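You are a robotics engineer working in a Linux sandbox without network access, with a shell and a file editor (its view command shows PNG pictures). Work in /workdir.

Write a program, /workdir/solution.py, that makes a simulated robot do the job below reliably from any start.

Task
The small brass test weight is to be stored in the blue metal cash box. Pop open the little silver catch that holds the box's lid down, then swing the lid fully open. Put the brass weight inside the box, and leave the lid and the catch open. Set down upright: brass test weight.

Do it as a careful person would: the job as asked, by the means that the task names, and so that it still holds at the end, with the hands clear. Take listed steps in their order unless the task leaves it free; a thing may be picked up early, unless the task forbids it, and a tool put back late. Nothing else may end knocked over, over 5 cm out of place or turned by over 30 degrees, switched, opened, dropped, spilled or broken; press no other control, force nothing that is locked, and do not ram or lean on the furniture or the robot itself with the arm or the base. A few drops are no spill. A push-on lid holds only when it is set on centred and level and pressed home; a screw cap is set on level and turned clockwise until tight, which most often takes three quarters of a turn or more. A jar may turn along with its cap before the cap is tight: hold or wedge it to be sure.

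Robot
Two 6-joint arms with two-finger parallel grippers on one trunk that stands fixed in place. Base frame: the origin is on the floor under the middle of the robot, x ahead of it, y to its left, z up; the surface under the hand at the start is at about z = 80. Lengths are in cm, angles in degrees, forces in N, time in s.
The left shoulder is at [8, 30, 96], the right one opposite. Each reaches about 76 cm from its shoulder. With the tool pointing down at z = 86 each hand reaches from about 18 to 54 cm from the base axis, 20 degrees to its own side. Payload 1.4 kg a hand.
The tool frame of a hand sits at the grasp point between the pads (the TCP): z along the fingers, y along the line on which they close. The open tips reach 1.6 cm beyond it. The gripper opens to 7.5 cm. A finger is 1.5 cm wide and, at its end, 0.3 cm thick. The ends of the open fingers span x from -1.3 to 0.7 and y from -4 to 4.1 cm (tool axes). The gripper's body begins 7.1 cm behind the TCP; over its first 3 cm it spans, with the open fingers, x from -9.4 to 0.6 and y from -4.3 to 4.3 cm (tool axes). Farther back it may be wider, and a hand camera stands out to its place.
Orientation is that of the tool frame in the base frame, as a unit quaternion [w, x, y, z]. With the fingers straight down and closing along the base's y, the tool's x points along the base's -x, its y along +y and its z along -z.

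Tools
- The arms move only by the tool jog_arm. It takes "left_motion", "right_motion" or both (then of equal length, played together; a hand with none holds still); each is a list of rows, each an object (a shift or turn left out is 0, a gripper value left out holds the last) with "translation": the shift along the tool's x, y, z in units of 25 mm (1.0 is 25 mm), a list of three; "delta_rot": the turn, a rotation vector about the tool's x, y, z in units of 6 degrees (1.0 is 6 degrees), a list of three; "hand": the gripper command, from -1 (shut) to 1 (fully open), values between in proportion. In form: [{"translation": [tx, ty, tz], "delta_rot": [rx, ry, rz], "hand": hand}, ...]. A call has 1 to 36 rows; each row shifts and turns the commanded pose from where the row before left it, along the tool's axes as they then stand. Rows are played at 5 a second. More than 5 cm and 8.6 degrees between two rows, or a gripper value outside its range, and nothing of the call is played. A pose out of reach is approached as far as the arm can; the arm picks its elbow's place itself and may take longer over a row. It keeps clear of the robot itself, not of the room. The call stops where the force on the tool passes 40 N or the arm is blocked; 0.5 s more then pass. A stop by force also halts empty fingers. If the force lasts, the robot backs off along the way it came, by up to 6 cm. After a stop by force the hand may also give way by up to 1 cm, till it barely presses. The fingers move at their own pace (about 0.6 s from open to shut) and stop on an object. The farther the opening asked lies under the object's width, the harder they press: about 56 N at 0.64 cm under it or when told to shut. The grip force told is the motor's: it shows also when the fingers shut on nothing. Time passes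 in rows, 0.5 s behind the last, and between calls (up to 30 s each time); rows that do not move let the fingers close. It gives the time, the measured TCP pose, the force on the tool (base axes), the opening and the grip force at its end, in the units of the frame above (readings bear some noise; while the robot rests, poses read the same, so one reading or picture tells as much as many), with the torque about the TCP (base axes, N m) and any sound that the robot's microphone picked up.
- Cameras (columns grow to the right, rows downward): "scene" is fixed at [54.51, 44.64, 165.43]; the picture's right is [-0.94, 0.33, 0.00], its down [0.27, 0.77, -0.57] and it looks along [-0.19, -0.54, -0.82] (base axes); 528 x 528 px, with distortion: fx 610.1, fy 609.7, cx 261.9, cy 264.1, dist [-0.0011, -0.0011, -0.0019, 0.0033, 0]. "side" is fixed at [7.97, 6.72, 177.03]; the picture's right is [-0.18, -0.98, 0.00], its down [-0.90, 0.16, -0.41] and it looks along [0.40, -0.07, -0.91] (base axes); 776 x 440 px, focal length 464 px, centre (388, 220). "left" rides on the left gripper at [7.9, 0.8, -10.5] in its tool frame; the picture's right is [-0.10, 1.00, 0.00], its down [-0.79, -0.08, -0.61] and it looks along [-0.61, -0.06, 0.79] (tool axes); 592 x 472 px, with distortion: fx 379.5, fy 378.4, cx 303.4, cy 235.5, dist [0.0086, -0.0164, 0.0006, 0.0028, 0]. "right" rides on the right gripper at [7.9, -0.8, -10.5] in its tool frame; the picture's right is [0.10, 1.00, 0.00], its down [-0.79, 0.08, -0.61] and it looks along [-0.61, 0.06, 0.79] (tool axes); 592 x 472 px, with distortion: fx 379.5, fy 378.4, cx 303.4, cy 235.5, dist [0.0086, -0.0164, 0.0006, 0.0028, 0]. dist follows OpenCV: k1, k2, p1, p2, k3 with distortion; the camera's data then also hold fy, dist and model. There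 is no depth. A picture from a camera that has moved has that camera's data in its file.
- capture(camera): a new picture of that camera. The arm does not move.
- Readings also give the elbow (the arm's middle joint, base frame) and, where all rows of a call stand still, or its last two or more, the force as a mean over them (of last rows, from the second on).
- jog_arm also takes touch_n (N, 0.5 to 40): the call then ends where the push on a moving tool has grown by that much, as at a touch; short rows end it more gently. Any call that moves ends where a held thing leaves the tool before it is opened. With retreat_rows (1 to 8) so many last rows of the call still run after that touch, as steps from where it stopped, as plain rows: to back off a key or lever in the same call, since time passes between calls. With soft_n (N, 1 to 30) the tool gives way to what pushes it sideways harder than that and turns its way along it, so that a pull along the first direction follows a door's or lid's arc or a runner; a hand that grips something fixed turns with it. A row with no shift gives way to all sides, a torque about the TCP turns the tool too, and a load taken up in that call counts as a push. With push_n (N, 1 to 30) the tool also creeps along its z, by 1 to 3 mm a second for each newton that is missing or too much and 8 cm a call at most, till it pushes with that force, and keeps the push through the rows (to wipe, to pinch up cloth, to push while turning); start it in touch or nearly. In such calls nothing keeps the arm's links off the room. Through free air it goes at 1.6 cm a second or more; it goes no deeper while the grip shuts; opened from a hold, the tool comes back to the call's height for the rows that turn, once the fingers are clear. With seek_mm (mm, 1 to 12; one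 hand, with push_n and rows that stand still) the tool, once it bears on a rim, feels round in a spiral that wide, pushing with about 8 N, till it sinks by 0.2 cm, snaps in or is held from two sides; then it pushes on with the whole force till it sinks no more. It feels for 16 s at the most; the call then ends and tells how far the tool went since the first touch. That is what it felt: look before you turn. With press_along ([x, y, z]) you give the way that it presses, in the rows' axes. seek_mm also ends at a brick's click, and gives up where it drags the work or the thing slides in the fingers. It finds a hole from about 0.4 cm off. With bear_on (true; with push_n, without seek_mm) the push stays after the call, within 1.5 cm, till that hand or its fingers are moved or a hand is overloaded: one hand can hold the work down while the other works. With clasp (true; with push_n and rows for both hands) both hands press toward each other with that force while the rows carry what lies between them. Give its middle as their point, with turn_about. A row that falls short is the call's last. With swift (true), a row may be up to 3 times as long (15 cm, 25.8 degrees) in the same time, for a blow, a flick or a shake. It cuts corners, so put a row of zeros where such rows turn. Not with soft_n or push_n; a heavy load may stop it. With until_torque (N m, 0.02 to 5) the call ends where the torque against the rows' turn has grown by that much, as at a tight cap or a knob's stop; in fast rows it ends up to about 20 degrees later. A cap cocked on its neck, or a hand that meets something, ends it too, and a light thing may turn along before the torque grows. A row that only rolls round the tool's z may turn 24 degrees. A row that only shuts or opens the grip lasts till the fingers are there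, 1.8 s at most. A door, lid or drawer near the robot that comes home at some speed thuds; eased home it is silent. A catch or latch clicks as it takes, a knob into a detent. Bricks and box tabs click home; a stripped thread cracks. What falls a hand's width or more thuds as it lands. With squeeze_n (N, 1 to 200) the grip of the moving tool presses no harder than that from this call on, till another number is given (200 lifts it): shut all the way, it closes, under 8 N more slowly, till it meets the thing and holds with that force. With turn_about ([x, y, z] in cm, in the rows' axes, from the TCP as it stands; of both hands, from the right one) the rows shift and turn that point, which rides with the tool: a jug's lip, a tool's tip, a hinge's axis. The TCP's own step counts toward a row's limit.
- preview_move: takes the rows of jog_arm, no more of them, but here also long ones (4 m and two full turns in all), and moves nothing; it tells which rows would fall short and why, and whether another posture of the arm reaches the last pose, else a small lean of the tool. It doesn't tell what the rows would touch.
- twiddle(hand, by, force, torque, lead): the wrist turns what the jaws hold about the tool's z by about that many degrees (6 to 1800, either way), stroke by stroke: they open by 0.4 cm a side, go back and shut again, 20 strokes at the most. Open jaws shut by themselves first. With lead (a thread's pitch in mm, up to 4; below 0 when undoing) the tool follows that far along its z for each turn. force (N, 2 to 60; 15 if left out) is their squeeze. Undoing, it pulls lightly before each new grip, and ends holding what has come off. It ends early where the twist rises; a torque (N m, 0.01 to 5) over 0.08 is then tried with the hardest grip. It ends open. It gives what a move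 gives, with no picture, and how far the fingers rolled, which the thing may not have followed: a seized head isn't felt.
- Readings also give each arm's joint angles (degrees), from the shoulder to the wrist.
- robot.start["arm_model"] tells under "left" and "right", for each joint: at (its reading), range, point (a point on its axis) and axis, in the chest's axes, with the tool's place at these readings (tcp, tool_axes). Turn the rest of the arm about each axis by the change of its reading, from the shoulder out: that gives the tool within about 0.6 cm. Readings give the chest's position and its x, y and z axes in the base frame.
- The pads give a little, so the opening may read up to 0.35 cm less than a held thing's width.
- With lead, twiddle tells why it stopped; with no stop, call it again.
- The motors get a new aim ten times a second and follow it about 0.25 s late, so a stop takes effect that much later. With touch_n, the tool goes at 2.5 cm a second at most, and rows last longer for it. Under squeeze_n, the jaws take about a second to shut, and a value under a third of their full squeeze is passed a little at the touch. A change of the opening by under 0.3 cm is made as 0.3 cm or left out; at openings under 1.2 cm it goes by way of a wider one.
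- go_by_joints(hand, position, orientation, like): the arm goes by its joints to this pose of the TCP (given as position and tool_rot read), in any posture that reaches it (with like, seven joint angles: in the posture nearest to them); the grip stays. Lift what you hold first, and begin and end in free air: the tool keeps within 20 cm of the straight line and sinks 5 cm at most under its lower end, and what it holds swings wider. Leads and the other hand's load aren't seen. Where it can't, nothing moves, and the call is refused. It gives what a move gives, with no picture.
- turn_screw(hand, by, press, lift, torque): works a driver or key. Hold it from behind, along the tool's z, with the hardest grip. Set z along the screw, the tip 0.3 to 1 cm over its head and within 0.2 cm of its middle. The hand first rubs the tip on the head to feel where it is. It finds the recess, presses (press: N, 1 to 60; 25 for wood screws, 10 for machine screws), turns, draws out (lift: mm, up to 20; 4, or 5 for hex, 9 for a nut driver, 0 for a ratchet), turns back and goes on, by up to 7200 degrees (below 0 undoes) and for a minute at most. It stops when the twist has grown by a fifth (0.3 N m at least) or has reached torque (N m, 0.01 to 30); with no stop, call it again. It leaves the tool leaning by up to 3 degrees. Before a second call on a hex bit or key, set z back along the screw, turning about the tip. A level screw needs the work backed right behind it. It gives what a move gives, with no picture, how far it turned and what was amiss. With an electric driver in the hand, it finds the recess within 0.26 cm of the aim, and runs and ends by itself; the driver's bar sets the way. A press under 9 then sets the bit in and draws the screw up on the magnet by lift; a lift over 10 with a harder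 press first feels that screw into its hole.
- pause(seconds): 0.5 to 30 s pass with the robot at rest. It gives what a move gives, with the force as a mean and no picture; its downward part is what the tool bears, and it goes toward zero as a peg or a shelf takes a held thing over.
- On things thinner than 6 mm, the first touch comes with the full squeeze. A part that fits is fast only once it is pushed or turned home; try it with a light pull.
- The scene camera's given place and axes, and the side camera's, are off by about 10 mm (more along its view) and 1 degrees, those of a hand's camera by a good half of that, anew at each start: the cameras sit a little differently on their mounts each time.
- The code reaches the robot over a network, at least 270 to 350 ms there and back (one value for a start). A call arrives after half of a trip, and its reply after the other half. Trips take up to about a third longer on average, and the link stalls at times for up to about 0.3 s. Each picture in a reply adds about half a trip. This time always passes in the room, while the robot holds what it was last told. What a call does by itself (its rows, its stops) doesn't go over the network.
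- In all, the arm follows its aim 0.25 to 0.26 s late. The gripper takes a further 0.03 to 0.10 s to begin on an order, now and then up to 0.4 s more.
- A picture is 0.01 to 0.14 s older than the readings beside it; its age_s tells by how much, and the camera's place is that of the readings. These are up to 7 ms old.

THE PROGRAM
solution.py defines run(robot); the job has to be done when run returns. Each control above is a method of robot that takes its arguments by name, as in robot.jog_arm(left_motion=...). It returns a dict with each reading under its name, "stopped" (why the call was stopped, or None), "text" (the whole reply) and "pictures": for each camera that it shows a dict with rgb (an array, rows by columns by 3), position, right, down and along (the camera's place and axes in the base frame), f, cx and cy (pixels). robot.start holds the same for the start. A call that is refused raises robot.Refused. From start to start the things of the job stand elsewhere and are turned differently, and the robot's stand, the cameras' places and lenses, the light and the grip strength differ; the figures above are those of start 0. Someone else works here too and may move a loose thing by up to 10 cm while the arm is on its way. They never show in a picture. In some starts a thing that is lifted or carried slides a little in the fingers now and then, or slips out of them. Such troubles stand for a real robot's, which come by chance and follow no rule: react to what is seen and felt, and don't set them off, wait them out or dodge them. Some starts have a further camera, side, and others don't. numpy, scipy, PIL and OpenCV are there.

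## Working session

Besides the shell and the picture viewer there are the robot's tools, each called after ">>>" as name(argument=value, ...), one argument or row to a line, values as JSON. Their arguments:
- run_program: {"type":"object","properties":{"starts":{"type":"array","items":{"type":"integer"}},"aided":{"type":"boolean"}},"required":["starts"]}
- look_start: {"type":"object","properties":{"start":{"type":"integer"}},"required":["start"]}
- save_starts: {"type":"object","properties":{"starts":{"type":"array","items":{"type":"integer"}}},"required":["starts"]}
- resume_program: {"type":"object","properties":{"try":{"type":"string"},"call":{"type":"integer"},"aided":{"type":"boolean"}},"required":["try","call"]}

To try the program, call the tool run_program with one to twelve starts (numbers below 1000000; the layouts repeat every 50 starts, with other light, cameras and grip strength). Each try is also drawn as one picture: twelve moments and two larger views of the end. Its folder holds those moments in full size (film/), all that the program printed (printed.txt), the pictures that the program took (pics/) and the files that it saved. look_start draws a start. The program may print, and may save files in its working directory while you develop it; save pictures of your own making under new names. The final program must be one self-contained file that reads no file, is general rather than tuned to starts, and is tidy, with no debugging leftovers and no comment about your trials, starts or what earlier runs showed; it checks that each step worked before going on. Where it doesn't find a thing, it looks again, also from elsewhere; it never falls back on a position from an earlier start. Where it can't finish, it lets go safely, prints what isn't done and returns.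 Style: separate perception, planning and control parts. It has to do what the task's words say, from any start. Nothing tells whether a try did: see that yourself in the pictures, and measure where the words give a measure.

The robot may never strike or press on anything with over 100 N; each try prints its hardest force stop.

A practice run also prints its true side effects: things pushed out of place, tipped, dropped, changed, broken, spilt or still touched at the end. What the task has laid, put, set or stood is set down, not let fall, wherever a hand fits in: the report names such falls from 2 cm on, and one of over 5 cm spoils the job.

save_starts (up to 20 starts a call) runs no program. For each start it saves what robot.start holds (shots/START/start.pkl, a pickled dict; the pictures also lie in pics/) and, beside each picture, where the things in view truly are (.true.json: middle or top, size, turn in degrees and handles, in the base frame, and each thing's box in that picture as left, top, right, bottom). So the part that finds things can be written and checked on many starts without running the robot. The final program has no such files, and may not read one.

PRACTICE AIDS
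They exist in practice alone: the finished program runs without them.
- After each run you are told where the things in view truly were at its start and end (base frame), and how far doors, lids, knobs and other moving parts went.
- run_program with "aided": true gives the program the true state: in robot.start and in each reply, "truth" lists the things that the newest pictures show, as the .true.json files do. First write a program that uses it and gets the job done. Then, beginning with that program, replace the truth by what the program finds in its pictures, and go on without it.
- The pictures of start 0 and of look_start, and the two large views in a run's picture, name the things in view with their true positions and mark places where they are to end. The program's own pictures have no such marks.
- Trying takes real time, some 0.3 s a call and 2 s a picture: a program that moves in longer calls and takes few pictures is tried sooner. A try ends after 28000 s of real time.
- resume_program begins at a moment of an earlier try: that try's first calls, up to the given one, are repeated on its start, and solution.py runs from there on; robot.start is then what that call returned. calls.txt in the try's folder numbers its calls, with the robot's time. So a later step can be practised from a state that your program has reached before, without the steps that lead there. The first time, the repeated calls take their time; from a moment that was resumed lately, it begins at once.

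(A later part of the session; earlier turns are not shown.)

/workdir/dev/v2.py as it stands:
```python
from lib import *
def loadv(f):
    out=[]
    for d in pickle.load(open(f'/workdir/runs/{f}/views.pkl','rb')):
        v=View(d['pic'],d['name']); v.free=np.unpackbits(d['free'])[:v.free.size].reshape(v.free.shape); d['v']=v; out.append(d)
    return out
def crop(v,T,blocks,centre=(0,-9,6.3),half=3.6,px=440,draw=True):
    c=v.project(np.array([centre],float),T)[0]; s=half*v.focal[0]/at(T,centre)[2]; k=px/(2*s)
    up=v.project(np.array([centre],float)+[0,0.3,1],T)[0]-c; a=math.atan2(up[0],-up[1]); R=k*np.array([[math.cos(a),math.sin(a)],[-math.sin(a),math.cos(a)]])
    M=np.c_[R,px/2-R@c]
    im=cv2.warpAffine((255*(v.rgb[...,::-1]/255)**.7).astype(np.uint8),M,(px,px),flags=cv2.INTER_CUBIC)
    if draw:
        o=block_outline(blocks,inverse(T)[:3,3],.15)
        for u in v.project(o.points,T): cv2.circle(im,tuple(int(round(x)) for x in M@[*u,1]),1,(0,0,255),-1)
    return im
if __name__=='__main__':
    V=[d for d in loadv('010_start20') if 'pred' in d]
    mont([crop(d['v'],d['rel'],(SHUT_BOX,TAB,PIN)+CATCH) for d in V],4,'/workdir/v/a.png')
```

```bash
cd /workdir && cat src/h_job.py
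```

```text
class Job:
    """The steps of the job. Each may be called again after a failure, and does only what is left to do."""

    def __init__(self, robot):
        self.robot, pictures = robot, robot.start["pictures"]
        self.tracker = Tracker({side: Arm(robot.start, side) for side in SIDES},
                               {name: camera_pose(picture) for name, picture in pictures.items() if name not in SIDES})
        self.hands = {side: Hand(robot, side, self.tracker) for side in SIDES}
        self.scene = Scene(self.tracker)
        self.planner = Planner(self.scene, self.hands)
        self.tries_left = {"stroke": 18, "swing": 6, "drag": 10, "transfer": 12}
        self.acquainted, self.set_down = set(), False

    def may_try(self, what):
        self.tries_left[what] -= 1
        return self.tries_left[what] >= 0

    # ---- Moving about ----

    def travel(self, hand, goal):
        """Takes an arm to a joint vector on a free way."""
        route = self.planner.route(hand, goal)
        if route is None:
            raise Failed(f"there is no free way for the {hand.side} arm")
        carrying = hand.grasp is not None
        hand.follow(route, 2.5 if carrying else 3.5, carrying)

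    def park(self, hand):
        if not hand.is_parked():
            self.travel(hand, hand.rest)

    def busy_hands(self):
        return [hand for hand in self.hands.values() if not hand.is_parked()]

    def use(self, side):
        """The hand of that side, with the other one out of its way."""
        self.park(self.hands[SIDES[side == "left"]])
        return self.hands[side]

    def approach(self, hand, hover):
        """Takes a hand to a pose in the box's frame from the open, looking at the box from there and again on arrival.

        Returns the pose in the open, in the box's frame.
        """
        box = self.scene.box
        outside = stand_off(hand.arm, box @ hover, self.planner.space(hand.side), hand.width)
        self.travel(hand, hand.arm.solve(outside)[0])
        self.confirm_box(hand, box)
        hand.move(self.scene.box @ hover)
        self.confirm_box(hand, box)
        return inverse(box) @ outside

    def back_off(self, hand):
        """Lets go of the box and moves a hand a little into the open."""
        if hand.grasp is not None and hand.width < 0.8:
            hand.grasp, self.scene.dropped = None, True
        if hand.grasp is None:
            hand.relax()
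            if hand.opening < hand.width - 0.2:
                hand.grip(min(FULL_WIDTH, hand.width + 3.0))
        if hand.overstretched:
            hand.mend_elbow()
        free = stand_off(hand.arm, hand.pose, self.planner.space(hand.side), hand.width)
        hand.follow(line(hand.pose, free, 0.5), 1.5, hand.grasp is not None)

    # ---- Looking ----

    def view(self, name):
        """A new picture, with the robot masked out."""
        view = View(self.robot.capture(camera=name)["pictures"][name], name,
                    self.hands[name].joints if name in self.hands else None)
        for hand in self.hands.values():
            if hand.side == name:
                view.cover_hand(self.tracker.mounts[name], hand.width)
            else:
                centres, radii = hand.arm.spheres(hand.joints, hand.width)
                view.cover_spheres(apply(inverse(self.scene.camera(view)), centres), radii + 1.0)
        return view

    def fixed_views(self):
        return [self.view(name) for name in self.tracker.fixed]

    def get_ready(self, hand):
        """Lifts a hand out of the way and finds where its camera sits."""
        start, outward = self.robot.start, np.sign(hand.pose[1, 3])
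        views = [View(start["pictures"][hand.side], hand.side)]
        mount = inverse(read_pose(start, hand.side)) @ views[0].frame
        raised = shifted(read_pose(start, hand.side), 9.0 * Z)
        rest = pose(turn(Z, 25.0 * outward) @ turn(Y, -15.0) @ DOWN, (29.0, 42.0 * outward, 103.0))
        for target, pace in ((raised, 1.5), (rest, 3.5)):
            hand.move(target, pace)
            views.append(View(self.robot.capture(camera=hand.side)["pictures"][hand.side], hand.side))
        self.tracker.mounts[hand.side], hand.rest = calibrate_mount(views, mount, hand.width)[0], hand.joints

    def look_at(self, hand, sight, near, loyalty):
        goal = self.planner.look(hand, sight, near, loyalty)
        if goal is None:
            raise Failed(f"the {hand.side} hand has no place to look from")
        self.travel(hand, goal)

    def survey_box(self, hand, near, loyalty=0.02, lids=None, doubt=(0.05, 0.05, 0.2)):
        """Looks at the whole box and its catch, from a posture like `near`. Returns the picture and the fit.

        If the box does not show as expected, what was learnt of this arm's errors is no longer trusted.
        """
        scene, box = self.scene, self.scene.box
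        self.look_at(hand, box_sight(box, scene.lid, scene.catch), near, loyalty)
        view = self.view(hand.side)
        fit = scene.see_box(view, lids, doubt)
        if not fit.is_good() or scene.box[:3, 0] @ box[:3, 0] < 0:
            self.tracker.forget_arm(hand.side)
            self.acquainted.discard(hand.side)
            raise Failed("the box is not as expected")
        self.acquainted.add(hand.side)
        return view, fit

    def get_to_know(self, hand, near):
        """Has a hand look at the box if it has not done so yet, which tells the errors of its readings."""
        if hand.side not in self.acquainted:
            self.survey_box(hand, hand.arm.solve(near)[0])

    def confirm_box(self, hand, box):
        """Looks at the box from where the hand is, to see that it is about at a pose."""
        self.scene.see_box(self.view(hand.side))
        if norm(apply(self.scene.box, BODY.corners()) - apply(box, BODY.corners())).max() > 2.0:
            raise Failed("the box has moved")

    def high_views(self):
        """Pictures of the counter that the parked hands take from high up."""
        views = []
        for hand in [hand for hand in self.hands.values() if hand.is_parked()]:
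            resting, outward = hand.pose, np.sign(hand.pose[1, 3])
            high = shifted(resting, 9.0 * Z)
            hand.move(high, 3.5)
            for ahead, aside, yaw in ((32.0, 30.0, 0.0), (34.0, 16.0, -25.0), (46.0, 20.0, -45.0)):
                hand.move(pose(turn(Z, yaw * outward) @ turn(Y, -15.0) @ DOWN, (ahead, aside * outward, 113.0)), 3.5)
                views.append(self.view(hand.side))
            hand.follow(through([hand.pose, high, resting]))
        return views

    def search(self, find):
        """Offers pictures to a function that tells if it finds its thing: the fixed cameras', then also the hands'."""
        return find(self.fixed_views()) or find(self.high_views() + self.fixed_views())

    def get_clear(self):
        """Gets the hands ready at the outset, and after a failure frees them and sees where the box is."""
        for hand in self.hands.values():
            if hand.rest is None:
                self.get_ready(hand)
        for hand in self.busy_hands():
            self.back_off(hand)
            self.scene.find_box(self.fixed_views())

    def take_stock(self):
        """Takes the free hands out of the way and finds the things anew."""
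        scene = self.scene
        for hand in self.hands.values():
            if hand.grasp is None:
                self.park(hand)
        if not self.search(scene.find_box):
            raise Failed("the box was not found")
        if not scene.handled:
            scene.find_edge(self.fixed_views())
        if self.carrier() is None and not self.search(scene.find_weight):
            raise Failed("the weight was not found")

    # ---- The catch ----

    def push_catch(self, hand, stroke):
        """Makes a stroke and looks how far it has turned the catch."""
        scene, planner, before = self.scene, self.planner, self.scene.catch
        outside = self.approach(hand, stroke.hover)
        box, scene.seen_catch = scene.box, None
        scene.note_touch()
        downward, failures = min(stroke.way[2], 0.0) ** 2, min(len(planner.failed_strokes), 3)
        give = 1.5 + 1.3 * downward + (0.25 + downward) * failures
        passed, _ = hand.push(box @ stroke.start, box[:3, :3] @ stroke.way, stroke.length + 0.15, give)
        scene.catch = planner.catch_model.follow(before, inverse(box) @ passed)
        hand.move(box @ stroke.hover, 1.0)
        hand.move(box @ outside)
        scene.read_catch(*self.survey_box(hand, hand.joints, doubt=(0.5, 0.5, 1.5)))
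        planner.failed_strokes = planner.failed_strokes + [stroke] if scene.catch < before + 8 else []

    def is_catch_open(self):
        return self.scene.catch > (75 if len(self.planner.failed_strokes) < 2 else 69)

    def open_catch(self):
        scene, planner = self.scene, self.planner
        if not self.is_catch_open() and scene.lid < 1 and self.tries_left["stroke"] > 0:
            hand = self.use(self.place_box(planner.place_for_catch, 6))
            side = hand.side
            hand.grip(0.0, 15)
            hover = scene.box @ planner.stroke([side], scene.catch, scene.box).hover
            scene.read_catch(*self.survey_box(hand, hand.arm.solve(hover)[0]))
            while not self.is_catch_open() and self.may_try("stroke"):
                stroke = planner.stroke([side], scene.catch, scene.box)
                if stroke.score < -20:
                    raise Failed("the catch is out of reach")
                self.push_catch(hand, stroke)
                if len(planner.failed_strokes) % 3 == 2 and not self.is_catch_open():
                    raise Failed("the catch does not follow")
        if scene.catch < 40 and scene.lid < 1:
            raise Failed("the catch does not open")

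    # ---- The lid, and the box's place ----

    def swing(self, hand, swing, squeeze):
        """Moves the lid, or the whole box, in a planned way."""
        hand.grip(swing.opening, squeeze)
        self.approach(hand, swing.hover)
        box = self.scene.box
        self.scene.note_touch()
        hover, start = box @ swing.hover, box @ swing.legs[0][0]
        hand.settle(hover, 0.2, 3)
        if swing.opening:
            hand.move(start, 0.8)
            hand.settle(start, 0.2)
            hand.grip(0.0, squeeze)
            if not swing.held / 2 - 0.1 < hand.width < swing.held + 0.45:
                raise Failed("the fingers have missed their hold on the box")
        else:
            way = (start - hover)[:3, 3]
            hand.push(hover, unit(way), norm(way), 0.9)
        for leg in swing.legs:
            hand.work(box @ leg, *((3.0, 1.2) if leg is swing.legs[-1] else (1.0, 0.5)))
        hand.relax()
        hand.grip(swing.opening)
        hand.move(box @ swing.leave)

    def drag_box(self, move):
        """Slides the box toward a pose in its present frame, and measures where it gets to. Returns whether it was tried."""
        scene, drag = self.scene, self.planner.drag(SIDES, move)
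        if drag is None or not self.may_try("drag"):
            return False
        hand = self.use(drag.side)
        self.get_to_know(hand, scene.box @ drag.hover)
        drag = self.planner.drag([hand.side], move) or drag
        self.swing(hand, drag, 45)
        self.tracker.move_box(drag.slide())
        self.survey_box(hand, hand.joints, doubt=(1.2, 1.2, 5.0))
        self.take_stock()
        return True

    def place_box(self, choose, reserve):
        """Slides the box till a function is content with its place, but leaves some drags for later. Returns its choice of side."""
        while True:
            move, side = choose()
            if move is None or self.tries_left["drag"] <= reserve or not self.drag_box(move):
                return side

    def is_lid_open(self):
        return self.scene.lid >= (LID_OPEN if len(self.planner.tried_swings) < 3 else 100.0)

    def open_lid(self):
        scene, planner = self.scene, self.planner
        while not self.is_lid_open() and self.may_try("swing"):
            side = self.place_box(planner.place_for_lid, 3) if scene.lid < 1 else planner.swing(SIDES, scene.box).side
            hand = self.use(side)
            self.get_to_know(hand, pose(DOWN, at(scene.box, TAB.middle)))
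            swing = planner.swing([side], scene.box)
            if swing.score > -20:
                planner.tried_swings.append(swing)
                self.swing(hand, swing, 15)
                scene.lid = LID_OPEN
                self.survey_box(hand, hand.joints, 0.004, LID_ANGLES, (0.7, 0.7, 2.0))
            if scene.lid < 1:
                scene.read_catch(*self.survey_box(hand, hand.joints))
                raise Failed("the lid has stayed shut")
        if scene.lid < 84:
            raise Failed("the lid does not open")

    def restore_box(self):
        """Slides the open box part of the way back if it has strayed far from its home."""
        if self.carrier() is None and not self.set_down:
            self.take_stock()
            while not self.scene.is_near_home(4.0, 26.0) and self.drag_box(blend(np.eye(4), self.scene.home, 0.45)):
                pass

    # ---- The weight ----

    def carrier(self):
        return next((hand for hand in self.hands.values() if hand.grasp is not None), None)

    def spot_weight(self, hand, tolerance):
        """Finds the weight anew, from a better place if it does not show about as expected from where the hand is."""
        scene = self.scene
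        seen = scene.see_weight(self.view(hand.side))
        if seen is None or not is_like(seen, scene.weight, tolerance):
            self.look_at(hand, weight_sight([T for T in (scene.weight, seen) if T is not None]), hand.joints, 0.004)
            seen = scene.see_weight(self.view(hand.side), 25.0)
        scene.weight = seen
        if seen is None:
            raise Failed("the weight is not where it was")

    def close_on_weight(self, hand, target, width):
        """Shuts the fingers at a pose; if they end wider or narrower than they should, once more, higher or lower."""
        for _ in range(2):
            hand.follow(through([hand.pose, target]), 1.2)
            hand.settle(target, 0.2, 4)
            hand.grip(0.0, 50)
            if abs(hand.width - width) < 0.5:
                return
            target = shifted(hand.pose, 0.7 * np.sign(hand.width - width) * Z)
            hand.grip(FULL_WIDTH)
        raise Failed("the weight was missed")

    def pick_up(self, hand, hold):
        """Grasps the weight, looking at it on the way down, and lifts it. Returns False if it has to be planned anew."""
        scene, clearance = self.scene, self.planner.clearance(hand, hold.path)

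        def fitted_path(expected, shortfall):
            path = rest_change(hold.rest, scene.weight) @ hold.path
            fits = is_like(scene.weight, expected, 3.0) and hand.can_reach(path, shortfall)
            return path if fits and self.planner.clearance(hand, path) > min(clearance, 0.8) - 0.5 else None

        hand.grip(FULL_WIDTH)
        self.travel(hand, hand.arm.solve(hold.path[-1])[0])
        above = hand.joints
        if BODY.moved(scene.box).distance(at(hold.rest, WEIGHT_CORE)) < 9.0:
            self.confirm_box(hand, scene.box)
        self.spot_weight(hand, 3.0)
        path = fitted_path(hold.rest, 1.5)
        if path is None:
            return False
        if norm(hand.joints - above) > 1.0:
            self.travel(hand, above)
        hand.follow(through([hand.pose] + list(path[-2:0:-1])), 1.2)
        seen, expected = scene.see_weight(self.view(hand.side)), scene.weight
        scene.weight = expected if seen is None else seen
        path = fitted_path(expected, 0.5)
        if path is None:
            return False
        self.close_on_weight(hand, path[0], grasp_width(hold.grasp))
        hand.grasp, scene.weight, scene.dropped, self.set_down = hold.grasp, None, False, False
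        hand.work(through(path[:2]), 1.5, 0.8)
        hand.work(through(path[1:]), 4.0, 1.5, 0.5)
        return True

    def has_slid(self, hand):
        """Looks how the weight sits in the fingers, and tells whether that has changed much."""
        if hand.width < 0.8:
            raise Failed("the weight has slipped out of the fingers")
        grasp, match = find_load(self.view(hand.side), self.tracker.mounts[hand.side], hand.grasp)
        change = grasp @ inverse(hand.grasp)
        if match < 0.75 or (change[2, 2] > 0.98 and norm(at(change, WEIGHT_CORE) - WEIGHT_CORE) < 1.0):
            return False
        hand.grasp = grasp
        return True

    def put_down(self, hand, hold):
        """Carries the weight over its place, lowers it till the surface bears it, and lets go.

        Keeps hold of it if it has slid in the fingers.
        """
        scene, box, path = self.scene, self.scene.box, hold.path
        if self.has_slid(hand):
            return
        self.travel(hand, hand.arm.solve(path[-1])[0])
        hand.work(path[-1:], tolerance=0.4)
        if is_in_box(hold.rest, box):
            self.confirm_box(hand, box)
            path = scene.box @ inverse(box) @ path
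        if self.has_slid(hand) or not hand.can_reach(path, 0.5):
            return
        hand.work(through(path[:0:-1]), 3.0, 1.0, 0.35)
        _, left = hand.push(path[1], -Z, CLEAR_OF_REST + 2.5, 1.3)
        if left < 0.3:
            raise Failed("the weight met no surface")
        hand.relax()
        if hand.width < 0.8:
            raise Failed("the weight has slipped out of the fingers")
        scene.weight, hand.grasp = path[0] @ inverse(hand.grasp), None
        hand.grip(FULL_WIDTH)
        self.set_down = True
        hand.follow(through([hand.pose] + list(path[1:])), 1.2)
        self.spot_weight(hand, 1.5)

    def is_stored(self):
        weight = self.scene.weight
        return self.set_down and weight is not None and weight[2, 2] > 0.9 and is_in_box(weight, self.scene.box)

    def store_weight(self):
        while not self.is_stored():
            if not self.may_try("transfer"):
                raise Failed("the weight does not get into the box")
            hand = self.carrier()
            if hand:
                place = self.planner.place_for_load(hand)
            else:
                pick, place = self.planner.transfer() or (None, None)
            if place is None:
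                raise Failed("there is no way to move the weight")
            if not hand:
                hand = self.use(pick.side)
                self.get_to_know(hand, place.path[-1])
                if not self.pick_up(hand, pick):
                    continue
            self.put_down(hand, place)

    # ---- The whole job ----

    def finish(self):
        """Puts down what is still held and takes the hands away."""
        for hand in self.hands.values():
            while hand.grasp is not None:
                place = self.planner.place_for_load(hand)
                if place is None or self.tries_left["transfer"] < -3:
                    raise Failed("there is no place for the weight")
                self.may_try("transfer")
                self.put_down(hand, place)
            self.park(hand)

    def check_lid(self):
        """Sees from afar that the lid has stayed open."""
        if self.scene.find_box(self.fixed_views()) and not self.is_lid_open() and self.tries_left["swing"] > 0:
            raise Failed("the lid is no longer fully open")

    def left_undone(self):
        checks = {"the catch is not fully open": self.scene.catch > 69, "the lid is not fully open": self.is_lid_open(),
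                  "the weight is not set down in the box": self.is_stored(),
                  "the box is out of place": self.scene.is_near_home(5.0, 30.0)}
        return [text for text, done in checks.items() if not done]


def attempt(robot, steps):
    """Runs some steps in their order. Returns whether all went through."""
    try:
        for step in steps:
            step()
        return True
    except (Failed, robot.Refused) as trouble:
        print(f"A step failed: {trouble}.")
        return False


def run(robot):
    job = Job(robot)
    steps = (job.get_clear, job.take_stock, job.open_catch, job.open_lid, job.restore_box, job.store_weight, job.finish,
             job.check_lid)
    if not any(attempt(robot, steps) for _ in range(16)) and job.scene.edge is not None:
        for hand in job.busy_hands():
            attempt(robot, [lambda: job.back_off(hand)])
        attempt(robot, [job.finish])
    print("; ".join(job.left_undone()) or "The weight stands in the open box.")
```

```bash
cd /workdir && cat src/f_weight.py src/g_control.py
```

```text
# ---- The weight ----

BODY_PITCHES, KNOB_PITCHES = np.arange(-132.0, 133.0, 6.0), np.arange(-66.0, -47.0, 3.0)
# Poses of the tool in the weight's frame: with the pads on its body, or on its knob for the longest reach.
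GRASPS = np.r_[holding(DOWN @ turn(Y, BODY_PITCHES), (-0.45, 0.0, 0.15), WEIGHT_CORE),
               holding(DOWN @ turn(Y, KNOB_PITCHES), (0.15, 0.0, 0.7), (0.0, 0.0, 5.8))]
WEIGHT_HULL = np.r_[WeightMatcher.PARTS[0][:36:2], WeightMatcher.PARTS[2][-18::6]]
CLEAR_OF_REST = 2.5
TRANSFER_COST, KNOB_COST = 1.8, 2.2


def is_by_knob(grasps):
    return grasps[..., 2, 3] > 4.5


def grasp_width(grasp):
    return 2.4 if is_by_knob(grasp) else 2 * WEIGHT_RADIUS


class Hold:
    """How a hand meets the resting weight: `path` leads from the grasp straight up and then into the open."""

    def __init__(self, side, grasp, rest, path, score):
        self.side, self.grasp, self.rest, self.path, self.score = side, grasp, rest, path, score


def hold_paths(arm, tools, slant, lean, rise, shares):
    """Paths that lift the tools, then go back along them by `slant` and lean them outward."""
    shares = np.asarray(shares)
    heights = np.r_[0.0, CLEAR_OF_REST + (rise - CLEAR_OF_REST) * shares]
    shares = np.r_[0.0, shares][:, None]
    back = -tools[:, :3, 2] * (1, 1, 0) * slant[:, None] * (rise - CLEAR_OF_REST)
    axes = unit(np.cross(tools[:, :3, 3] - arm.base, Z)) * lean[:, None]
    return pose(rotation(axes[:, None] * shares) @ tools[:, None, :3, :3],
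                tools[:, None, :3, 3] + heights[:, None] * Z + back[:, None] * shares)


def plan_holds(arm, space, rests, in_box, grasps=GRASPS, effort=400):
    """For each of the grasps, the best hold at any of the weight's poses at rest, or None."""
    random = np.random.default_rng(3)
    count = 40 * effort
    rest, grasp = random.integers(len(rests), size=count), random.integers(len(grasps), size=count)
    upright = rests[rest, 2, 2] > 0.5
    spin = np.where(upright, random.uniform(0, 360, count), 180.0 * random.integers(2, size=count))
    tools = rests[rest] @ pose(turn(Z, spin)) @ grasps[grasp]
    usable = np.flatnonzero(tools[:, 2, 2] < -0.4)
    usable = usable[arm.solve(tools[usable])[1] > 2][:3 * effort]
    rest, grasp, tools = rest[usable], grasp[usable], tools[usable]
    if in_box:
        rise, (slant, lean) = 10.2, (random.uniform(-0.4, 1, (2, len(tools))).clip(0) * [[0.9], [22.0]])
    else:
        rise, slant, lean = 7.0, np.full(len(tools), 1.5), np.zeros(len(tools))
    holds = [None] * len(grasps)
    if not len(tools):
        return holds
    paths = hold_paths(arm, tools, slant, lean, rise, (0.0, 0.5, 1.0) if in_box else (0.0, 1.0))
    q, room = arm.solve(paths)

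    def score(chosen):
        fingers, others = space.gaps(arm, q[chosen], FULL_WIDTH)
        carried = apply(paths[chosen] @ inverse(grasps[grasp[chosen]])[:, None], WEIGHT_HULL)
        return (2 * reward(room[chosen].min(-1) - 2, 8.0) + 2 * reward(others.min(-1) - 0.8, 2.2)
                + 2 * reward(fingers.min(-1) - 0.2, 1.1) + 2 * reward(space.distance(carried, False).min((-1, -2)) - 0.6, 1.6)
                - 0.6 * (1 + tools[chosen, 2, 2]) - 0.01 * lean[chosen] - 0.2 * slant[chosen] * in_box
                - KNOB_COST * is_by_knob(grasps[grasp[chosen]])
                - 0.04 * in_box * norm(rests[rest[chosen], :3, 3] - rests[:, :3, 3].mean(0)))

    scores = reachable_first(room.min(-1) - 2, score, effort)
    for index in np.argsort(scores):
        if scores[index] > -20:
            holds[grasp[index]] = Hold(arm.side, grasps[grasp[index]], rests[rest[index]], paths[index], scores[index])
    return holds


def spots_in_box(box):
    """Poses of the weight all over the box's floor."""
    return box @ standing(grid(np.arange(-9.0, 9.1, 0.5), np.arange(-5.0, 5.1, 0.5), (FLOOR,)))


def spots_on_counter(box, edge, space):
    """Free places on the counter on both sides of the box, well behind its edge."""
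    spots = grid(edge + np.array([6.0, 12.0, 19.0]), box[1, 3] + np.arange(-22.0, 42.0, 4.5), (TABLE,))
    free = np.minimum(space.distance(spots + 3.0 * Z, False), BODY.moved(box).distance(spots + 3.0 * Z))
    return spots[(free > 5.5) & (spots[:, 1] > -36.0)]


def plan_transfer(arms, spaces, weight, box, edge):
    """The first pair of holds, to pick the weight up and to put it down, on its best way into the box; or None.

    Where no hand can do it in one go, the weight is set down on the counter and grasped anew.
    """
    def table(rests, in_box, effort):
        return [hold for side in SIDES for hold in plan_holds(arms[side], spaces[side], rests, in_box, effort=effort)]

    def scores(holds):
        return np.array([HOPELESS if hold is None else hold.score for hold in holds])

    picks = table(weight[None], is_in_box(weight, box), 700)
    puts = table(spots_in_box(box), True, 3000)
    worth = scores(puts)
    if (scores(picks) + worth).max() < -TRANSFER_COST - 0.6:
        spots = spots_on_counter(box, edge, spaces[SIDES[0]])
        rests = list(standing(spots))
        if weight[2, 2] < 0.5:
            rests += [lying(spot, direction) for spot in spots[spots[:, 0] > edge + 10][::3] for direction in range(0, 360, 45)]
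        relays = [table(rest[None], False, 130) for rest in rests]
        for _ in range(3):
            for relay in relays:
                onward = scores(relay) + (scores(relay) + worth).max() - TRANSFER_COST
                puts = [hold if new > old else put for hold, put, new, old in zip(relay, puts, onward, worth)]
                worth = np.maximum(worth, onward)
    best = (scores(picks) + worth).argmax()
    return (picks[best], puts[best]) if picks[best] and puts[best] else None


# ---- Choosing among hands, ways and places ----

class Planner:
    """Makes the plans for the scene as it is known, and the hands as they stand."""

    HARDEST_ANGLE = 52.0
    DRAG_COST = 1.3
    # Pulls and turns that keep the box near its home, then some that have to be undone, each with its cost.
    DETOURS = ((2.0, 20.0, DRAG_COST), (4.0, 45.0, 2.0), (4.0, 70.0, 2.4))

    def __init__(self, scene, hands):
        self.scene, self.hands, self.catch_model = scene, hands, CatchModel()
        self.failed_strokes, self.tried_swings = [], []

    def space(self, side, box=None, parts=None, weight=True):
        """The obstacles for one arm: maybe with the box elsewhere, with other parts of it, or without the weight."""
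        scene, other = self.scene, self.hands[SIDES[side == "left"]]
        box = scene.box if box is None else box
        blocks = [block.moved(box) for block in parts or box_obstacles(scene.lid, scene.catch)]
        if weight and scene.weight is not None:
            blocks.append(WEIGHT.moved(scene.weight))
        centres, radii = other.arm.spheres(other.rest if self.hands[side].is_parked() else other.joints, FULL_WIDTH)
        keep = (radii > 0) | (np.arange(len(radii)) % 6 == 0)
        return Space(blocks + shop_blocks(scene.edge, box), (centres[keep], radii[keep] + 2.0))

    def route(self, hand, goal):
        load = None if hand.grasp is None else apply(inverse(hand.grasp), WEIGHT_HULL)
        for margin in (3.5, 2.0):
            route = plan_route(hand.arm, hand.joints, goal, self.space(hand.side), hand.width, load, margin)
            if route is not None:
                return route
        return None

    def clearance(self, hand, path):
        """How near the open hand gets to anything but the counter and the weight on a path, up to 1 cm."""
        centres, radii = hand.arm.spheres(hand.arm.solve(path)[0], FULL_WIDTH)
        return min((self.space(hand.side, weight=False).distance(centres, False) - radii).min(), 1.0)

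    def look(self, hand, sight, near, loyalty):
        hiders = [block.moved(self.scene.box).grown(-0.15) for block in solid_parts(self.scene.lid)]
        return plan_look(hand.arm, hand.lens(), self.scene.tracker.mounts[hand.side], sight, hiders, near, loyalty,
                         self.space(hand.side), hand.width)

    def stroke(self, sides, angle, box):
        return best_of(plan_stroke(self.catch_model, self.hands[side].arm, box, angle, self.space(side, box),
                                   self.hands[side].joints, self.failed_strokes) for side in sides)

    def swing(self, sides, box):
        lid, lidless, found = self.scene.lid, box_obstacles(None, self.scene.catch), []
        for side in sides:
            arm, joints, space = self.hands[side].arm, self.hands[side].joints, self.space(side, box, lidless)
            found += [plan_pinch(arm, box, swinging(lid), space, joints),
                      plan_shove(arm, box, lid, space, joints) if lid > 10
                      else plan_prise(arm, box, max(self.scene.catch, 60.0), space, joints)]
        for swing in filter(None, found):
            again = sum((tried.side, tried.held) == (swing.side, swing.held) for tried in self.tried_swings)
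            swing.score -= 1.5 * again if lid < 1 else 1.5 * (swing.held > 0)
        return best_of(found)

    def drag(self, sides, move):
        """How to slide the box toward a pose in its present frame: by its tab while it is shut, or by a push; or None."""
        scene, found = self.scene, []
        for hand in map(self.hands.get, sides):
            found.append(plan_nudge(hand.arm, scene.box, move, scene.lid, scene.catch, self.space(hand.side), hand.joints))
            if scene.lid < 1:
                space = self.space(hand.side, parts=box_obstacles(None, scene.catch))
                found.append(plan_pinch(hand.arm, scene.box, sliding(move), space, hand.joints))
        return best_of(drag for drag in filter(None, found) if drag.score > -12)

    def places(self, pull, spins):
        """Poses of the box that are drawn toward the robot and turned from its home, on a way clear of the weight."""
        scene = self.scene
        home = scene.box @ scene.home
        shift = pull * unit(min((hand.arm.base - home[:3, 3] for hand in self.hands.values()), key=norm) * (1, 1, 0))
        shift[0] = min(0.0, max(shift[0], scene.edge + 7.5 - home[0, 3]))
        goals = [shifted(home @ pose(turn(Z, spin)), shift) for spin in spins]
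        return [goal for goal in goals if scene.weight is None or min(
            BODY.moved(box).distance(at(scene.weight, WEIGHT_CORE)) for box in blend(scene.box, goal, np.linspace(0.2, 1, 5))) > 4]

    def best_place(self, rate, best, offers):
        """The best of (worth, move of the box or None, side), and the offers of a pose and its cost, rated by a function."""
        for goal, cost in offers:
            drag = self.drag(SIDES, inverse(self.scene.box) @ goal) if best[0] < -1.1 - cost else None
            if drag:
                worth, side = rate(self.scene.box @ drag.slide())
                best = max(best, (worth - cost + 0.5 * drag.score, drag.slide(), side), key=lambda entry: entry[0])
        return best[1:]

    def place_for_catch(self):
        """How the box should be moved for its catch to be within reach (None: not at all), and the hand for the catch."""
        def rate(box):
            stroke = self.stroke(SIDES, max(self.scene.catch, self.HARDEST_ANGLE), box)
            return stroke.score, stroke.side

        worth, side = rate(self.scene.box)
        return self.best_place(rate, (worth, None, side), [(goal, cost) for pull, spin, cost in self.DETOURS
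                                                           for goal in self.places(pull, (-spin, spin))])

    def place_for_lid(self):
        """How the box should be moved to be near its home, with its lid and its floor within reach, and the lid's hand."""
        def rate(box):
            swing, opened = self.swing(SIDES, box), box_obstacles(LID_OPEN, self.scene.catch)
            hold = best_of(hold for side, hand in self.hands.items() for hold in plan_holds(
                hand.arm, self.space(side, box, opened, False), spots_in_box(box), True, effort=1000))
            return swing.score + (hold.score if hold else -20.0), swing.side

        worth, side = rate(self.scene.box) if self.scene.is_near_home(3.2, 25.0) else (HOPELESS, SIDES[0])
        pull, spin, cost = self.DETOURS[0]
        return self.best_place(rate, (worth, None, side), [(goal, cost) for goal in self.places(pull, (0.0, -spin, spin))])

    def transfer(self):
        scene = self.scene
        return plan_transfer({side: hand.arm for side, hand in self.hands.items()},
                             {side: self.space(side, weight=False) for side in SIDES}, scene.weight, scene.box, scene.edge)

    def place_for_load(self, hand):
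        """The best hold to put the carried weight down: in the box, or else on the counter; or None."""
        box, space = self.scene.box, self.space(hand.side)
        spots = spots_on_counter(box, self.scene.edge, space)
        for rests, in_box, least in ((spots_in_box(box), True, -3.5), (standing(spots), False, -20),
                                     (np.concatenate([lying(spots, way) for way in range(0, 360, 45)]), False, -20)):
            hold = plan_holds(hand.arm, space, rests, in_box, hand.grasp[None], 600)[0]
            if hold and hold.score > least - KNOB_COST * is_by_knob(hand.grasp):
                return hold
        return None


# ======================================================================================
# Control
# ======================================================================================

class Failed(Exception):
    """A step did not work."""


def read_pose(reply, side):
    w, x, y, z = reply[side + "_tool_rot"]
    return pose(Rotation.from_quat([x, y, z, w]).as_matrix(), reply[side + "_position"])


class Hand:
    """Moves one arm. Poses are true ones, as far as the tracker knows the errors of the readings.

    While it carries the weight, `grasp` is the tool's pose in the weight's frame.
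    """

    # How far friction makes each joint trail its command as a rule, and how far it may be driven against a load.
    SLACK = np.array([0.22, 0.5, 0.4, 0.35, 0.45, 0.3])
    MOST_STRAIN = np.array([2.0, 3.0, 3.5, 5.0, 5.0, 6.0])

    def __init__(self, robot, side, tracker):
        self.robot, self.side, self.tracker, self.nominal = robot, side, tracker, tracker.arms[side]
        self.read(robot.start)
        self.aim, self.opening, self.grasp, self.rest = self.joints.copy(), FULL_WIDTH, None, None
        self.slack, self.sag, self.strain = self.SLACK.copy(), np.zeros(6), np.zeros(6)

    def read(self, reply):
        self.joints, self.width = self.nominal.solve(read_pose(reply, self.side))[0], reply[self.side + "_width"]
        self.overstretched = reply[self.side + "_joint angles"][MOVING_JOINTS[2]] < self.nominal.straight - 1.0

    @property
    def arm(self):
        return self.tracker.arm(self.side)

    @property
    def pose(self):
        return self.arm.tool(self.joints)

    @property
    def offset(self):
        """What is added to the joints' commands for the arm's own weight and for its load."""
        return self.sag + self.strain

    def is_parked(self):
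        return norm(self.joints - self.rest) < 6

    def can_reach(self, poses, shortfall):
        """Whether the fingertips get within a distance of each of the poses."""
        joints = np.clip(self.arm.solve(poses)[0], *self.nominal.limits.T)
        return norm(at(self.arm.tool(joints) - poses, TIP)).max() < shortfall

    def lens(self):
        """A view that tells which part of the camera's picture the fingers leave free."""
        view = View(self.robot.start["pictures"][self.side], self.side)
        view.cover_hand(self.tracker.mounts[self.side], self.width)
        return view

    def play(self, joints, opening=None, **options):
        """Commands the joint vectors, one a row. Raises Failed where the robot stops the move."""
        limits = self.nominal.limits + (0.3, -0.3)
        limits[2, 0] = self.nominal.straight + LEAST_BEND - 3.0
        self.opening = self.opening if opening is None else opening
        rows, last = [], self.nominal.tool(self.aim)
        for q in np.clip(joints, limits[:, 0], limits[:, 1]):
            for T in line(last, self.nominal.tool(q), 4.8, 8.3):
                step, last = inverse(last) @ T, T
                rows.append({"translation": (step[:3, 3] / 2.5).tolist(), "hand": 2 * self.opening / FULL_WIDTH - 1,
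                             "delta_rot": (rotation_vector(step[:3, :3]) / 6).tolist()})
            self.aim = q
        was_overstretched = self.overstretched
        for first in range(0, len(rows), 36):
            reply = self.robot.jog_arm(**{self.side + "_motion": rows[first:first + 36]}, **options)
            self.read(reply)
            if reply["stopped"]:
                self.aim = self.joints
                raise Failed(f"the {self.side} arm was stopped: {reply['stopped']}")
        if self.overstretched and not was_overstretched:
            raise Failed(f"the {self.side} elbow has been pushed past straight")

    def follow(self, poses, pace=3.5, loaded=False):
        """Goes along closely spaced poses, at most `pace` a row, gently at both ends.

        Where it ends tells of the load, or else of the joints' sag and friction.
        """
        path = np.r_[[self.joints], self.arm.solve(np.asarray(poses))[0]]
        tools = self.nominal.tool(path)
        steps = inverse(tools[:-1]) @ tools[1:]
        effort = np.maximum(norm(steps[:, :3, 3]) / pace, norm(rotation_vector(steps[:, :3, :3])) / min(7.5, 3 * pace))
        effort = np.r_[0.0, np.cumsum(effort + 1e-6)]
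        time = np.linspace(0, 1, math.ceil(1.35 * effort[-1]) + 1)
        marks = effort[-1] * (time - 0.3 * np.sin(2 * np.pi * time) / (2 * np.pi))
        path = np.stack([np.interp(marks, effort, joint) for joint in path.T], -1)
        lead, aims = self.lead(), []
        for before, q in zip(path, path[1:]):
            lead = np.clip(lead + 3 * (q - before), -self.slack, self.slack)
            aims.append(q + lead + self.offset)
        self.play(aims)
        error, way = path[-1] - self.joints, np.sign(lead) * (np.abs(lead) > 0.9 * self.slack)
        if loaded:
            self.strain = np.clip(self.strain + 0.7 * error, -self.MOST_STRAIN, self.MOST_STRAIN)
        else:
            self.sag += 0.25 * np.clip(error, -1, 1) * np.abs(way)
            if pace <= 1.5:
                self.slack = np.clip(self.slack + 0.3 * way * np.clip(error, -1, 1), 0.5 * self.SLACK, 2.5 * self.SLACK)

    def lead(self):
        """How far the command is ahead of each joint for its friction."""
        return np.clip(self.aim - self.joints - self.offset, -self.slack, self.slack)

    def move(self, target, pace=1.5):
        self.follow(line(self.pose, target, 0.5), pace)

    def work(self, poses, stretch=3.0, pace=1.2, tolerance=0.25):
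        """Goes along poses with a load, which it learns stretch by stretch, and presses on to the last one."""
        length = norm(np.diff(at(poses, TIP), axis=0)).sum()
        for part in np.array_split(poses, min(len(poses), math.ceil(length / stretch + 0.01))):
            self.follow(part, pace, True)
        for _ in range(3):
            if norm(self.miss(poses[-1])) > tolerance:
                self.follow(poses[-1:], pace, True)

    def aim_for(self, goal):
        """The command that brings the joints from rest to a goal near by."""
        error, lead = goal - self.joints, self.aim - self.joints - self.offset
        way = np.sign(error) * (np.abs(error) > 0.15)
        lead = np.where((way != 0) & (way * lead < 0.6 * self.slack), 0.6 * way * self.slack, lead)
        return goal + np.clip(lead, -3.5 * self.SLACK, 3.5 * self.SLACK) + self.offset

    def miss(self, target):
        return at(target, TIP) - at(self.pose, TIP)

    def settle(self, target, tolerance=0.13, tries=5):
        """Works the fingertips onto a pose near by. Returns how far off they stay."""
        for _ in range(tries):
            if norm(self.miss(target)) < tolerance:
                break
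            self.play([self.aim_for(self.arm.solve(target)[0])])
        return norm(self.miss(target))

    def push(self, start, way, length, give, step=0.4):
        """Goes along a line step by step, till its end or till the hand trails by `give`.

        Returns the poses passed, and how much of the length is left.
        """
        passed, side_step, lead = [self.pose], np.zeros(3), self.lead()
        travel, before = -self.miss(start) @ way, self.joints
        while True:
            gone = -self.miss(start) @ way
            if gone > length - 0.08 or travel - gone > give:
                return np.array(passed), length - gone
            if len(passed) > 1:
                side_step = np.clip(side_step + 0.5 * (self.miss(start) + gone * way), -0.6, 0.6)
            travel += np.clip(length - gone, 0.25, step)
            q = self.arm.solve(shifted(start, travel * way + side_step))[0]
            lead, before = np.clip(lead + 1.5 * (q - before), -self.slack, self.slack), q
            self.play([q + lead + self.offset])
            passed.append(self.pose)

    def grip(self, opening, squeeze=200):
        self.play([self.aim] * 2, opening, squeeze_n=squeeze)

    def mend_elbow(self):
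        """Brings back an elbow that is past straight: with the arm raised, the wrist's limit forces it through."""
        raised = np.minimum(self.joints, (np.inf, 30.0, np.inf, np.inf, np.inf, np.inf))
        bent = np.r_[raised[:3], self.nominal.limits[3, 1], raised[4:]]
        self.follow(self.arm.tool(np.r_[np.linspace(self.joints, raised, 30), np.linspace(raised, bent, 30)]))

    def relax(self):
        """Stops pressing and bearing."""
        self.strain = np.zeros(6)
        self.play([self.joints + self.sag] * 2)
```

```bash
cd /workdir && ls runs/027_start55 runs/027_start55/pics | head -120; cat runs/027_start55/printed.txt | cut -c1-250 | tail -20
```

```text
runs/027_start55:
calls.txt
film
film.png
log.txt
pics
printed.txt
solution.py
views.pkl

runs/027_start55/pics:
000_left.json
000_left.png
000_right.json
000_right.png
000_scene.json
000_scene.png
000_side.json
000_side.png
002_left.json
002_left.png
005_left.json
005_left.png
007_right.json
007_right.png
010_right.json
010_right.png
011_scene.json
011_scene.png
012_scene.json
012_scene.png
013_scene.json
013_scene.png
018_left.json
018_left.png
021_left.json
021_left.png
023_left.json
023_left.png
049_left.json
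049_left.png
052_left.json
052_left.png
054_left.json
054_left.png
077_left.json
077_left.png
081_left.json
081_left.png
084_left.json
084_left.png
108_left.json
108_left.png
111_scene.json
111_scene.png
112_scene.json
112_scene.png
115_left.json
115_left.png
117_left.json
117_left.png
119_left.json
119_left.png
126_scene.json
126_scene.png
127_scene.json
127_scene.png
128_left.json
128_left.png
133_scene.json
133_scene.png
136_scene.json
136_scene.png
137_scene.json
137_scene.png
138_scene.json
138_scene.png
139_scene.json
139_scene.png
142_left.json
142_left.png
143_left.json
143_left.png
147_scene.json
147_scene.png
149_scene.json
149_scene.png
150_scene.json
150_scene.png
151_scene.json
151_scene.png
152_scene.json
152_scene.png
155_left.json
155_left.png
156_left.json
156_left.png
160_scene.json
160_scene.png
162_scene.json
162_scene.png
163_scene.json
163_scene.png
164_scene.json
164_scene.png
165_scene.json
165_scene.png
168_left.json
168_left.png
169_left.json
169_left.png
172_scene.json
172_scene.png
174_scene.json
174_scene.png
175_scene.json
175_scene.png
176_scene.json
176_scene.png
177_scene.json
```

```bash
cd /workdir && cat dev/wrap.py dev/v6.py dev/noside.py
```

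```text
import pickle, time as _time, traceback
np.set_printoptions(suppress=True,precision=2,linewidth=200)
DEV={'truth':{},'views':[],'t':0}
def _things(r):
    t=r.get('truth')
    if t is None: return {}
    out={k['name']:dict(k) for k in (t['things'] if isinstance(t,dict) else t)}
    for k in out.values():
        if 'centre' not in k and 'top' in k: k['centre']=k['top']
    return out
class Spy:
    def __init__(s,robot): s.r=robot;s.start=robot.start;s.Refused=robot.Refused;DEV['truth'].update(_things(robot.start));s.n=0
    def __getattr__(s,name):
        def call(**kw):
            r=getattr(s.r,name)(**kw);s.n+=1;DEV['n']=s.n;DEV['truth'].update(_things(r));DEV['t']=r.get('time',DEV['t'])
            for l in r['text'].split('\n'):
                if 'heard' in l: log('    '+l)
            return r
        return call
def tbox():
    T=DEV['truth']
    y=np.array(T['float box lid']['pivot'][:2])-T['float box catch']['pivot'][:2]
    return pose(turn(Z,math.degrees(math.atan2(y[1],y[0]))-90),[*T['float box']['centre'][:2],80])
def tstate():
    T=DEV['truth']
    if not T: return ''
    g=lambda n,k:T.get(n,{}).get(k)
    f=lambda v:','.join(map(str,v or []))
    return f"T[c{g('float box catch','now')} l{g('float box lid','now')} b{f((g('float box','centre') or [])[:2])},{g('float box','yaw')} w{f(g('brass test weight','centre'))}/{g('brass test weight','tilt')}]"
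def trace(cls,name,fn):
    old=getattr(cls,name)
    def new(self,*a,**k):
        r=old(self,*a,**k)
        m=fn(self,r,*a,**k)
        if m: log(f"#{DEV.get('n')} {name} {m}")
        return r
    setattr(cls,name,new)
def tip_in_box(h): return at(inverse(h.tracker.box())@h.pose,TIP)
LOG=[]
def log(m): LOG.append(m)
def finish():
    open('log.txt','w').write('\n'.join(LOG)+'\n'); pickle.dump(DEV['views'],open('views.pkl','wb'))
if VERBOSE>1:
    trace(Hand,'play',lambda s,r,*a,**k:f"{s.side[0]} tip{tip_in_box(s)} lag{s.tracker.box()[:3,:3].T@(s.pose-s.arm.tool(s.aim-s.offset))[:3,3]} w{s.width} {tstate()}")
def keep(view,**k):
    DEV['views'].append(dict(n=DEV['n'],pic=dict(rgb=view.rgb,f=view.focal[0],fy=view.focal[1],cx=view.centre[0],cy=view.centre[1],dist=view.distortion,right=view.frame[:3,0],down=view.frame[:3,1],along=view.frame[:3,2],position=view.frame[:3,3]),free=np.packbits(view.free),name=view.name,truth=copy.deepcopy(DEV['truth']),**k))
def _see(s,fit,view,*a,**k):
    keep(view,rel=fit.relative,good=fit.is_good(),lid=s.lid,catch=s.catch,pred=inverse(s.camera(view))@s.box,kind='box')
    if fit.is_good() and fit.surprise<3 and fit.quality>1.7 and VERBOSE<1: return
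    return f"{view.name[0]} {'ok' if fit.is_good() else 'BAD'} s{fit.support:.2f} c{fit.contrast:.2f} d{fit.detail:.2f} sur{fit.surprise:.1f} box{s.tracker.state[:3]} lid{s.lid}"
trace(Scene,'see_box',_see)
def _pc(s,r,hand,p): return f"{p.side} {p.score:.1f} {p.angle.min():.0f}-{p.angle.max():.0f} tip{at(p.start,TIP)} way{p.way} len{p.length:.1f} z{p.start[:3,2]} x{p.start[:3,0]} slack{hand.slack/hand.SLACK}"
if VERBOSE: trace(Job,'push_catch',_pc)
_ce=catch_evidence
def catch_evidence(view,rel,lid):
    r=_ce(view,rel,lid);DEV['ev']=f"seen {CATCH_ANGLES[r.argmax()]:.0f} ({r.max():.1f}) asp{catch_aspect(inverse(rel)[:3,3]):.1f}";return r
def home(s): return f"home[{norm(s.home[:3,3]):.1f},{heading(s.home):.0f}]"
_rc=Scene.read_catch
def _rc2(s,v,f):
    b=s.catch;_rc(s,v,f);log(f"#{DEV.get('n')} read_catch exp {b:.0f} {DEV['ev']} -> {s.catch:.0f} {tstate()}")
Scene.read_catch=_rc2
trace(Job,'swing',lambda s,r,hand,p,q:f"{p.side} w{p.held} legs{len(p.legs)} {p.score:.1f} {tstate()}")
def mstr(r): return f"{'stay' if r[0] is None else (r[0][:2,3].round(1).tolist(),round(heading(r[0])))} {r[1]}"
trace(Planner,'place_for_catch',lambda s,r:mstr(r))
trace(Planner,'place_for_lid',lambda s,r:mstr(r))
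trace(Job,'drag_box',lambda s,r,*a:f"{home(s.scene)} {tstate()}")
trace(Job,'open_lid',lambda s,r,*a:f"{s.scene.lid} {home(s.scene)} {tstate()}")
trace(Scene,'find_box',lambda s,r,*a:f"{r} {s.tracker.state[:3]} lid{s.lid} edge{s.edge or 0:.1f} {home(s)} {tstate()}")
def wstr(W): return 'None' if W is None else f"{at(W,(0,0,3.05))} up{W[2,2]:.0f}"
_fw=find_weight
def find_weight(view,camera,box,lid,*a):
    r=_fw(view,camera,box,lid,*a);keep(view,kind='weight',camera=camera,box=box,lid=lid,W=r[0],match=r[1])
    log(f"#{DEV.get('n')}  weight {view.name} {r[1]:.2f} {wstr(r[0])}");return r
_fl=find_load
def find_load(view,mount,grasp):
    r=_fl(view,mount,grasp);keep(view,kind='load',mount=mount,grasp=grasp,G=r[0],match=r[1])
    log(f"#{DEV.get('n')}  load {r[1]:.2f} shift{at(inverse(r[0]),WEIGHT_CORE)-at(inverse(grasp),WEIGHT_CORE)} turn{rotation_vector(r[0][:3,:3].T@grasp[:3,:3])} {tstate()}");return r
def hstr(h): return f"{h.side[0]} p{math.degrees(math.atan2(-h.grasp[0,2],-h.grasp[2,2])):.0f}{'K'*int(h.grasp[2,3]>4.5)} {h.score:.1f} {h.rest[:2,3]}"
trace(Job,'pick_up',lambda s,r,hand,h:f"{hstr(h)} w{hand.width} strain{hand.strain} {tstate()}")
trace(Job,'put_down',lambda s,r,hand,h:f"{hstr(h)} {tstate()}")
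def print(*a): log(f"#{DEV.get('n')} PRINT "+' '.join(map(str,a))+' '+tstate())
_run=run
def run(robot):
    t=_time.time();robot=Spy(robot)
    try: _run(robot)
    except Exception: log(traceback.format_exc()[-900:])
    log(f"END calls {DEV.get('n')} t{DEV['t']} cpu{_time.process_time():.0f} real{_time.time()-t:.0f} "+tstate());finish()
from v2 import *
f=sys.argv[1];ns=list(map(int,sys.argv[2:]));ims=[];L=[]
for d in loadv(f):
    if d['n'] in ns:
        T=d.get('rel'); lid=d.get('lid',0)
        ims.append(cv2.resize(show(d['v'],T,box_blocks(lid)+box_fittings(lid) if T is not None else ()),(592,472)));L.append(d['n'])
mont(ims,3 if len(ims)>4 else 2,'/workdir/v/a.png',labels=L)
# dev only: hides the side camera; on some starts the fixed camera also misses the box at first
_run2=run
def run(robot):
    robot.start['pictures'].pop('side',None)
    _run2(robot)
_fb=Scene.find_box
def _fb2(self,views):
    p=DEV['truth']['float box']['centre']
    if self.edge is None and len(views)==1 and any(norm(np.array(p[:2])-q)<0.3 for q in ((58.0,-9.3),(57.5,-16.1),(58.5,-12.7),(58.7,-8.1))): return False
    return _fb(self,views[:-1] if len(views)>2 and self.edge is None else views)
Scene.find_box=_fb2
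```

```bash
cd /workdir/dev && cat runs 2>/dev/null; python3 v6.py 027_start55 94 96 104 117 2>&1 | tail -3; sed -n 92,125p ../runs/027_start55/calls.txt | head -5; ls ../runs/027_start55/film
```

```text
92 190.6 s jog_arm
93 190.9 s capture
94 192.2 s capture
95 194.9 s jog_arm
96 195.2 s capture
00_0s.png
01_29s.png
02_79s.png
03_121s.png
04_172s.png
05_232s.png
06_291s.png
07_346s.png
08_380s.png
09_423s.png
10_488s.png
11_526s.png
```

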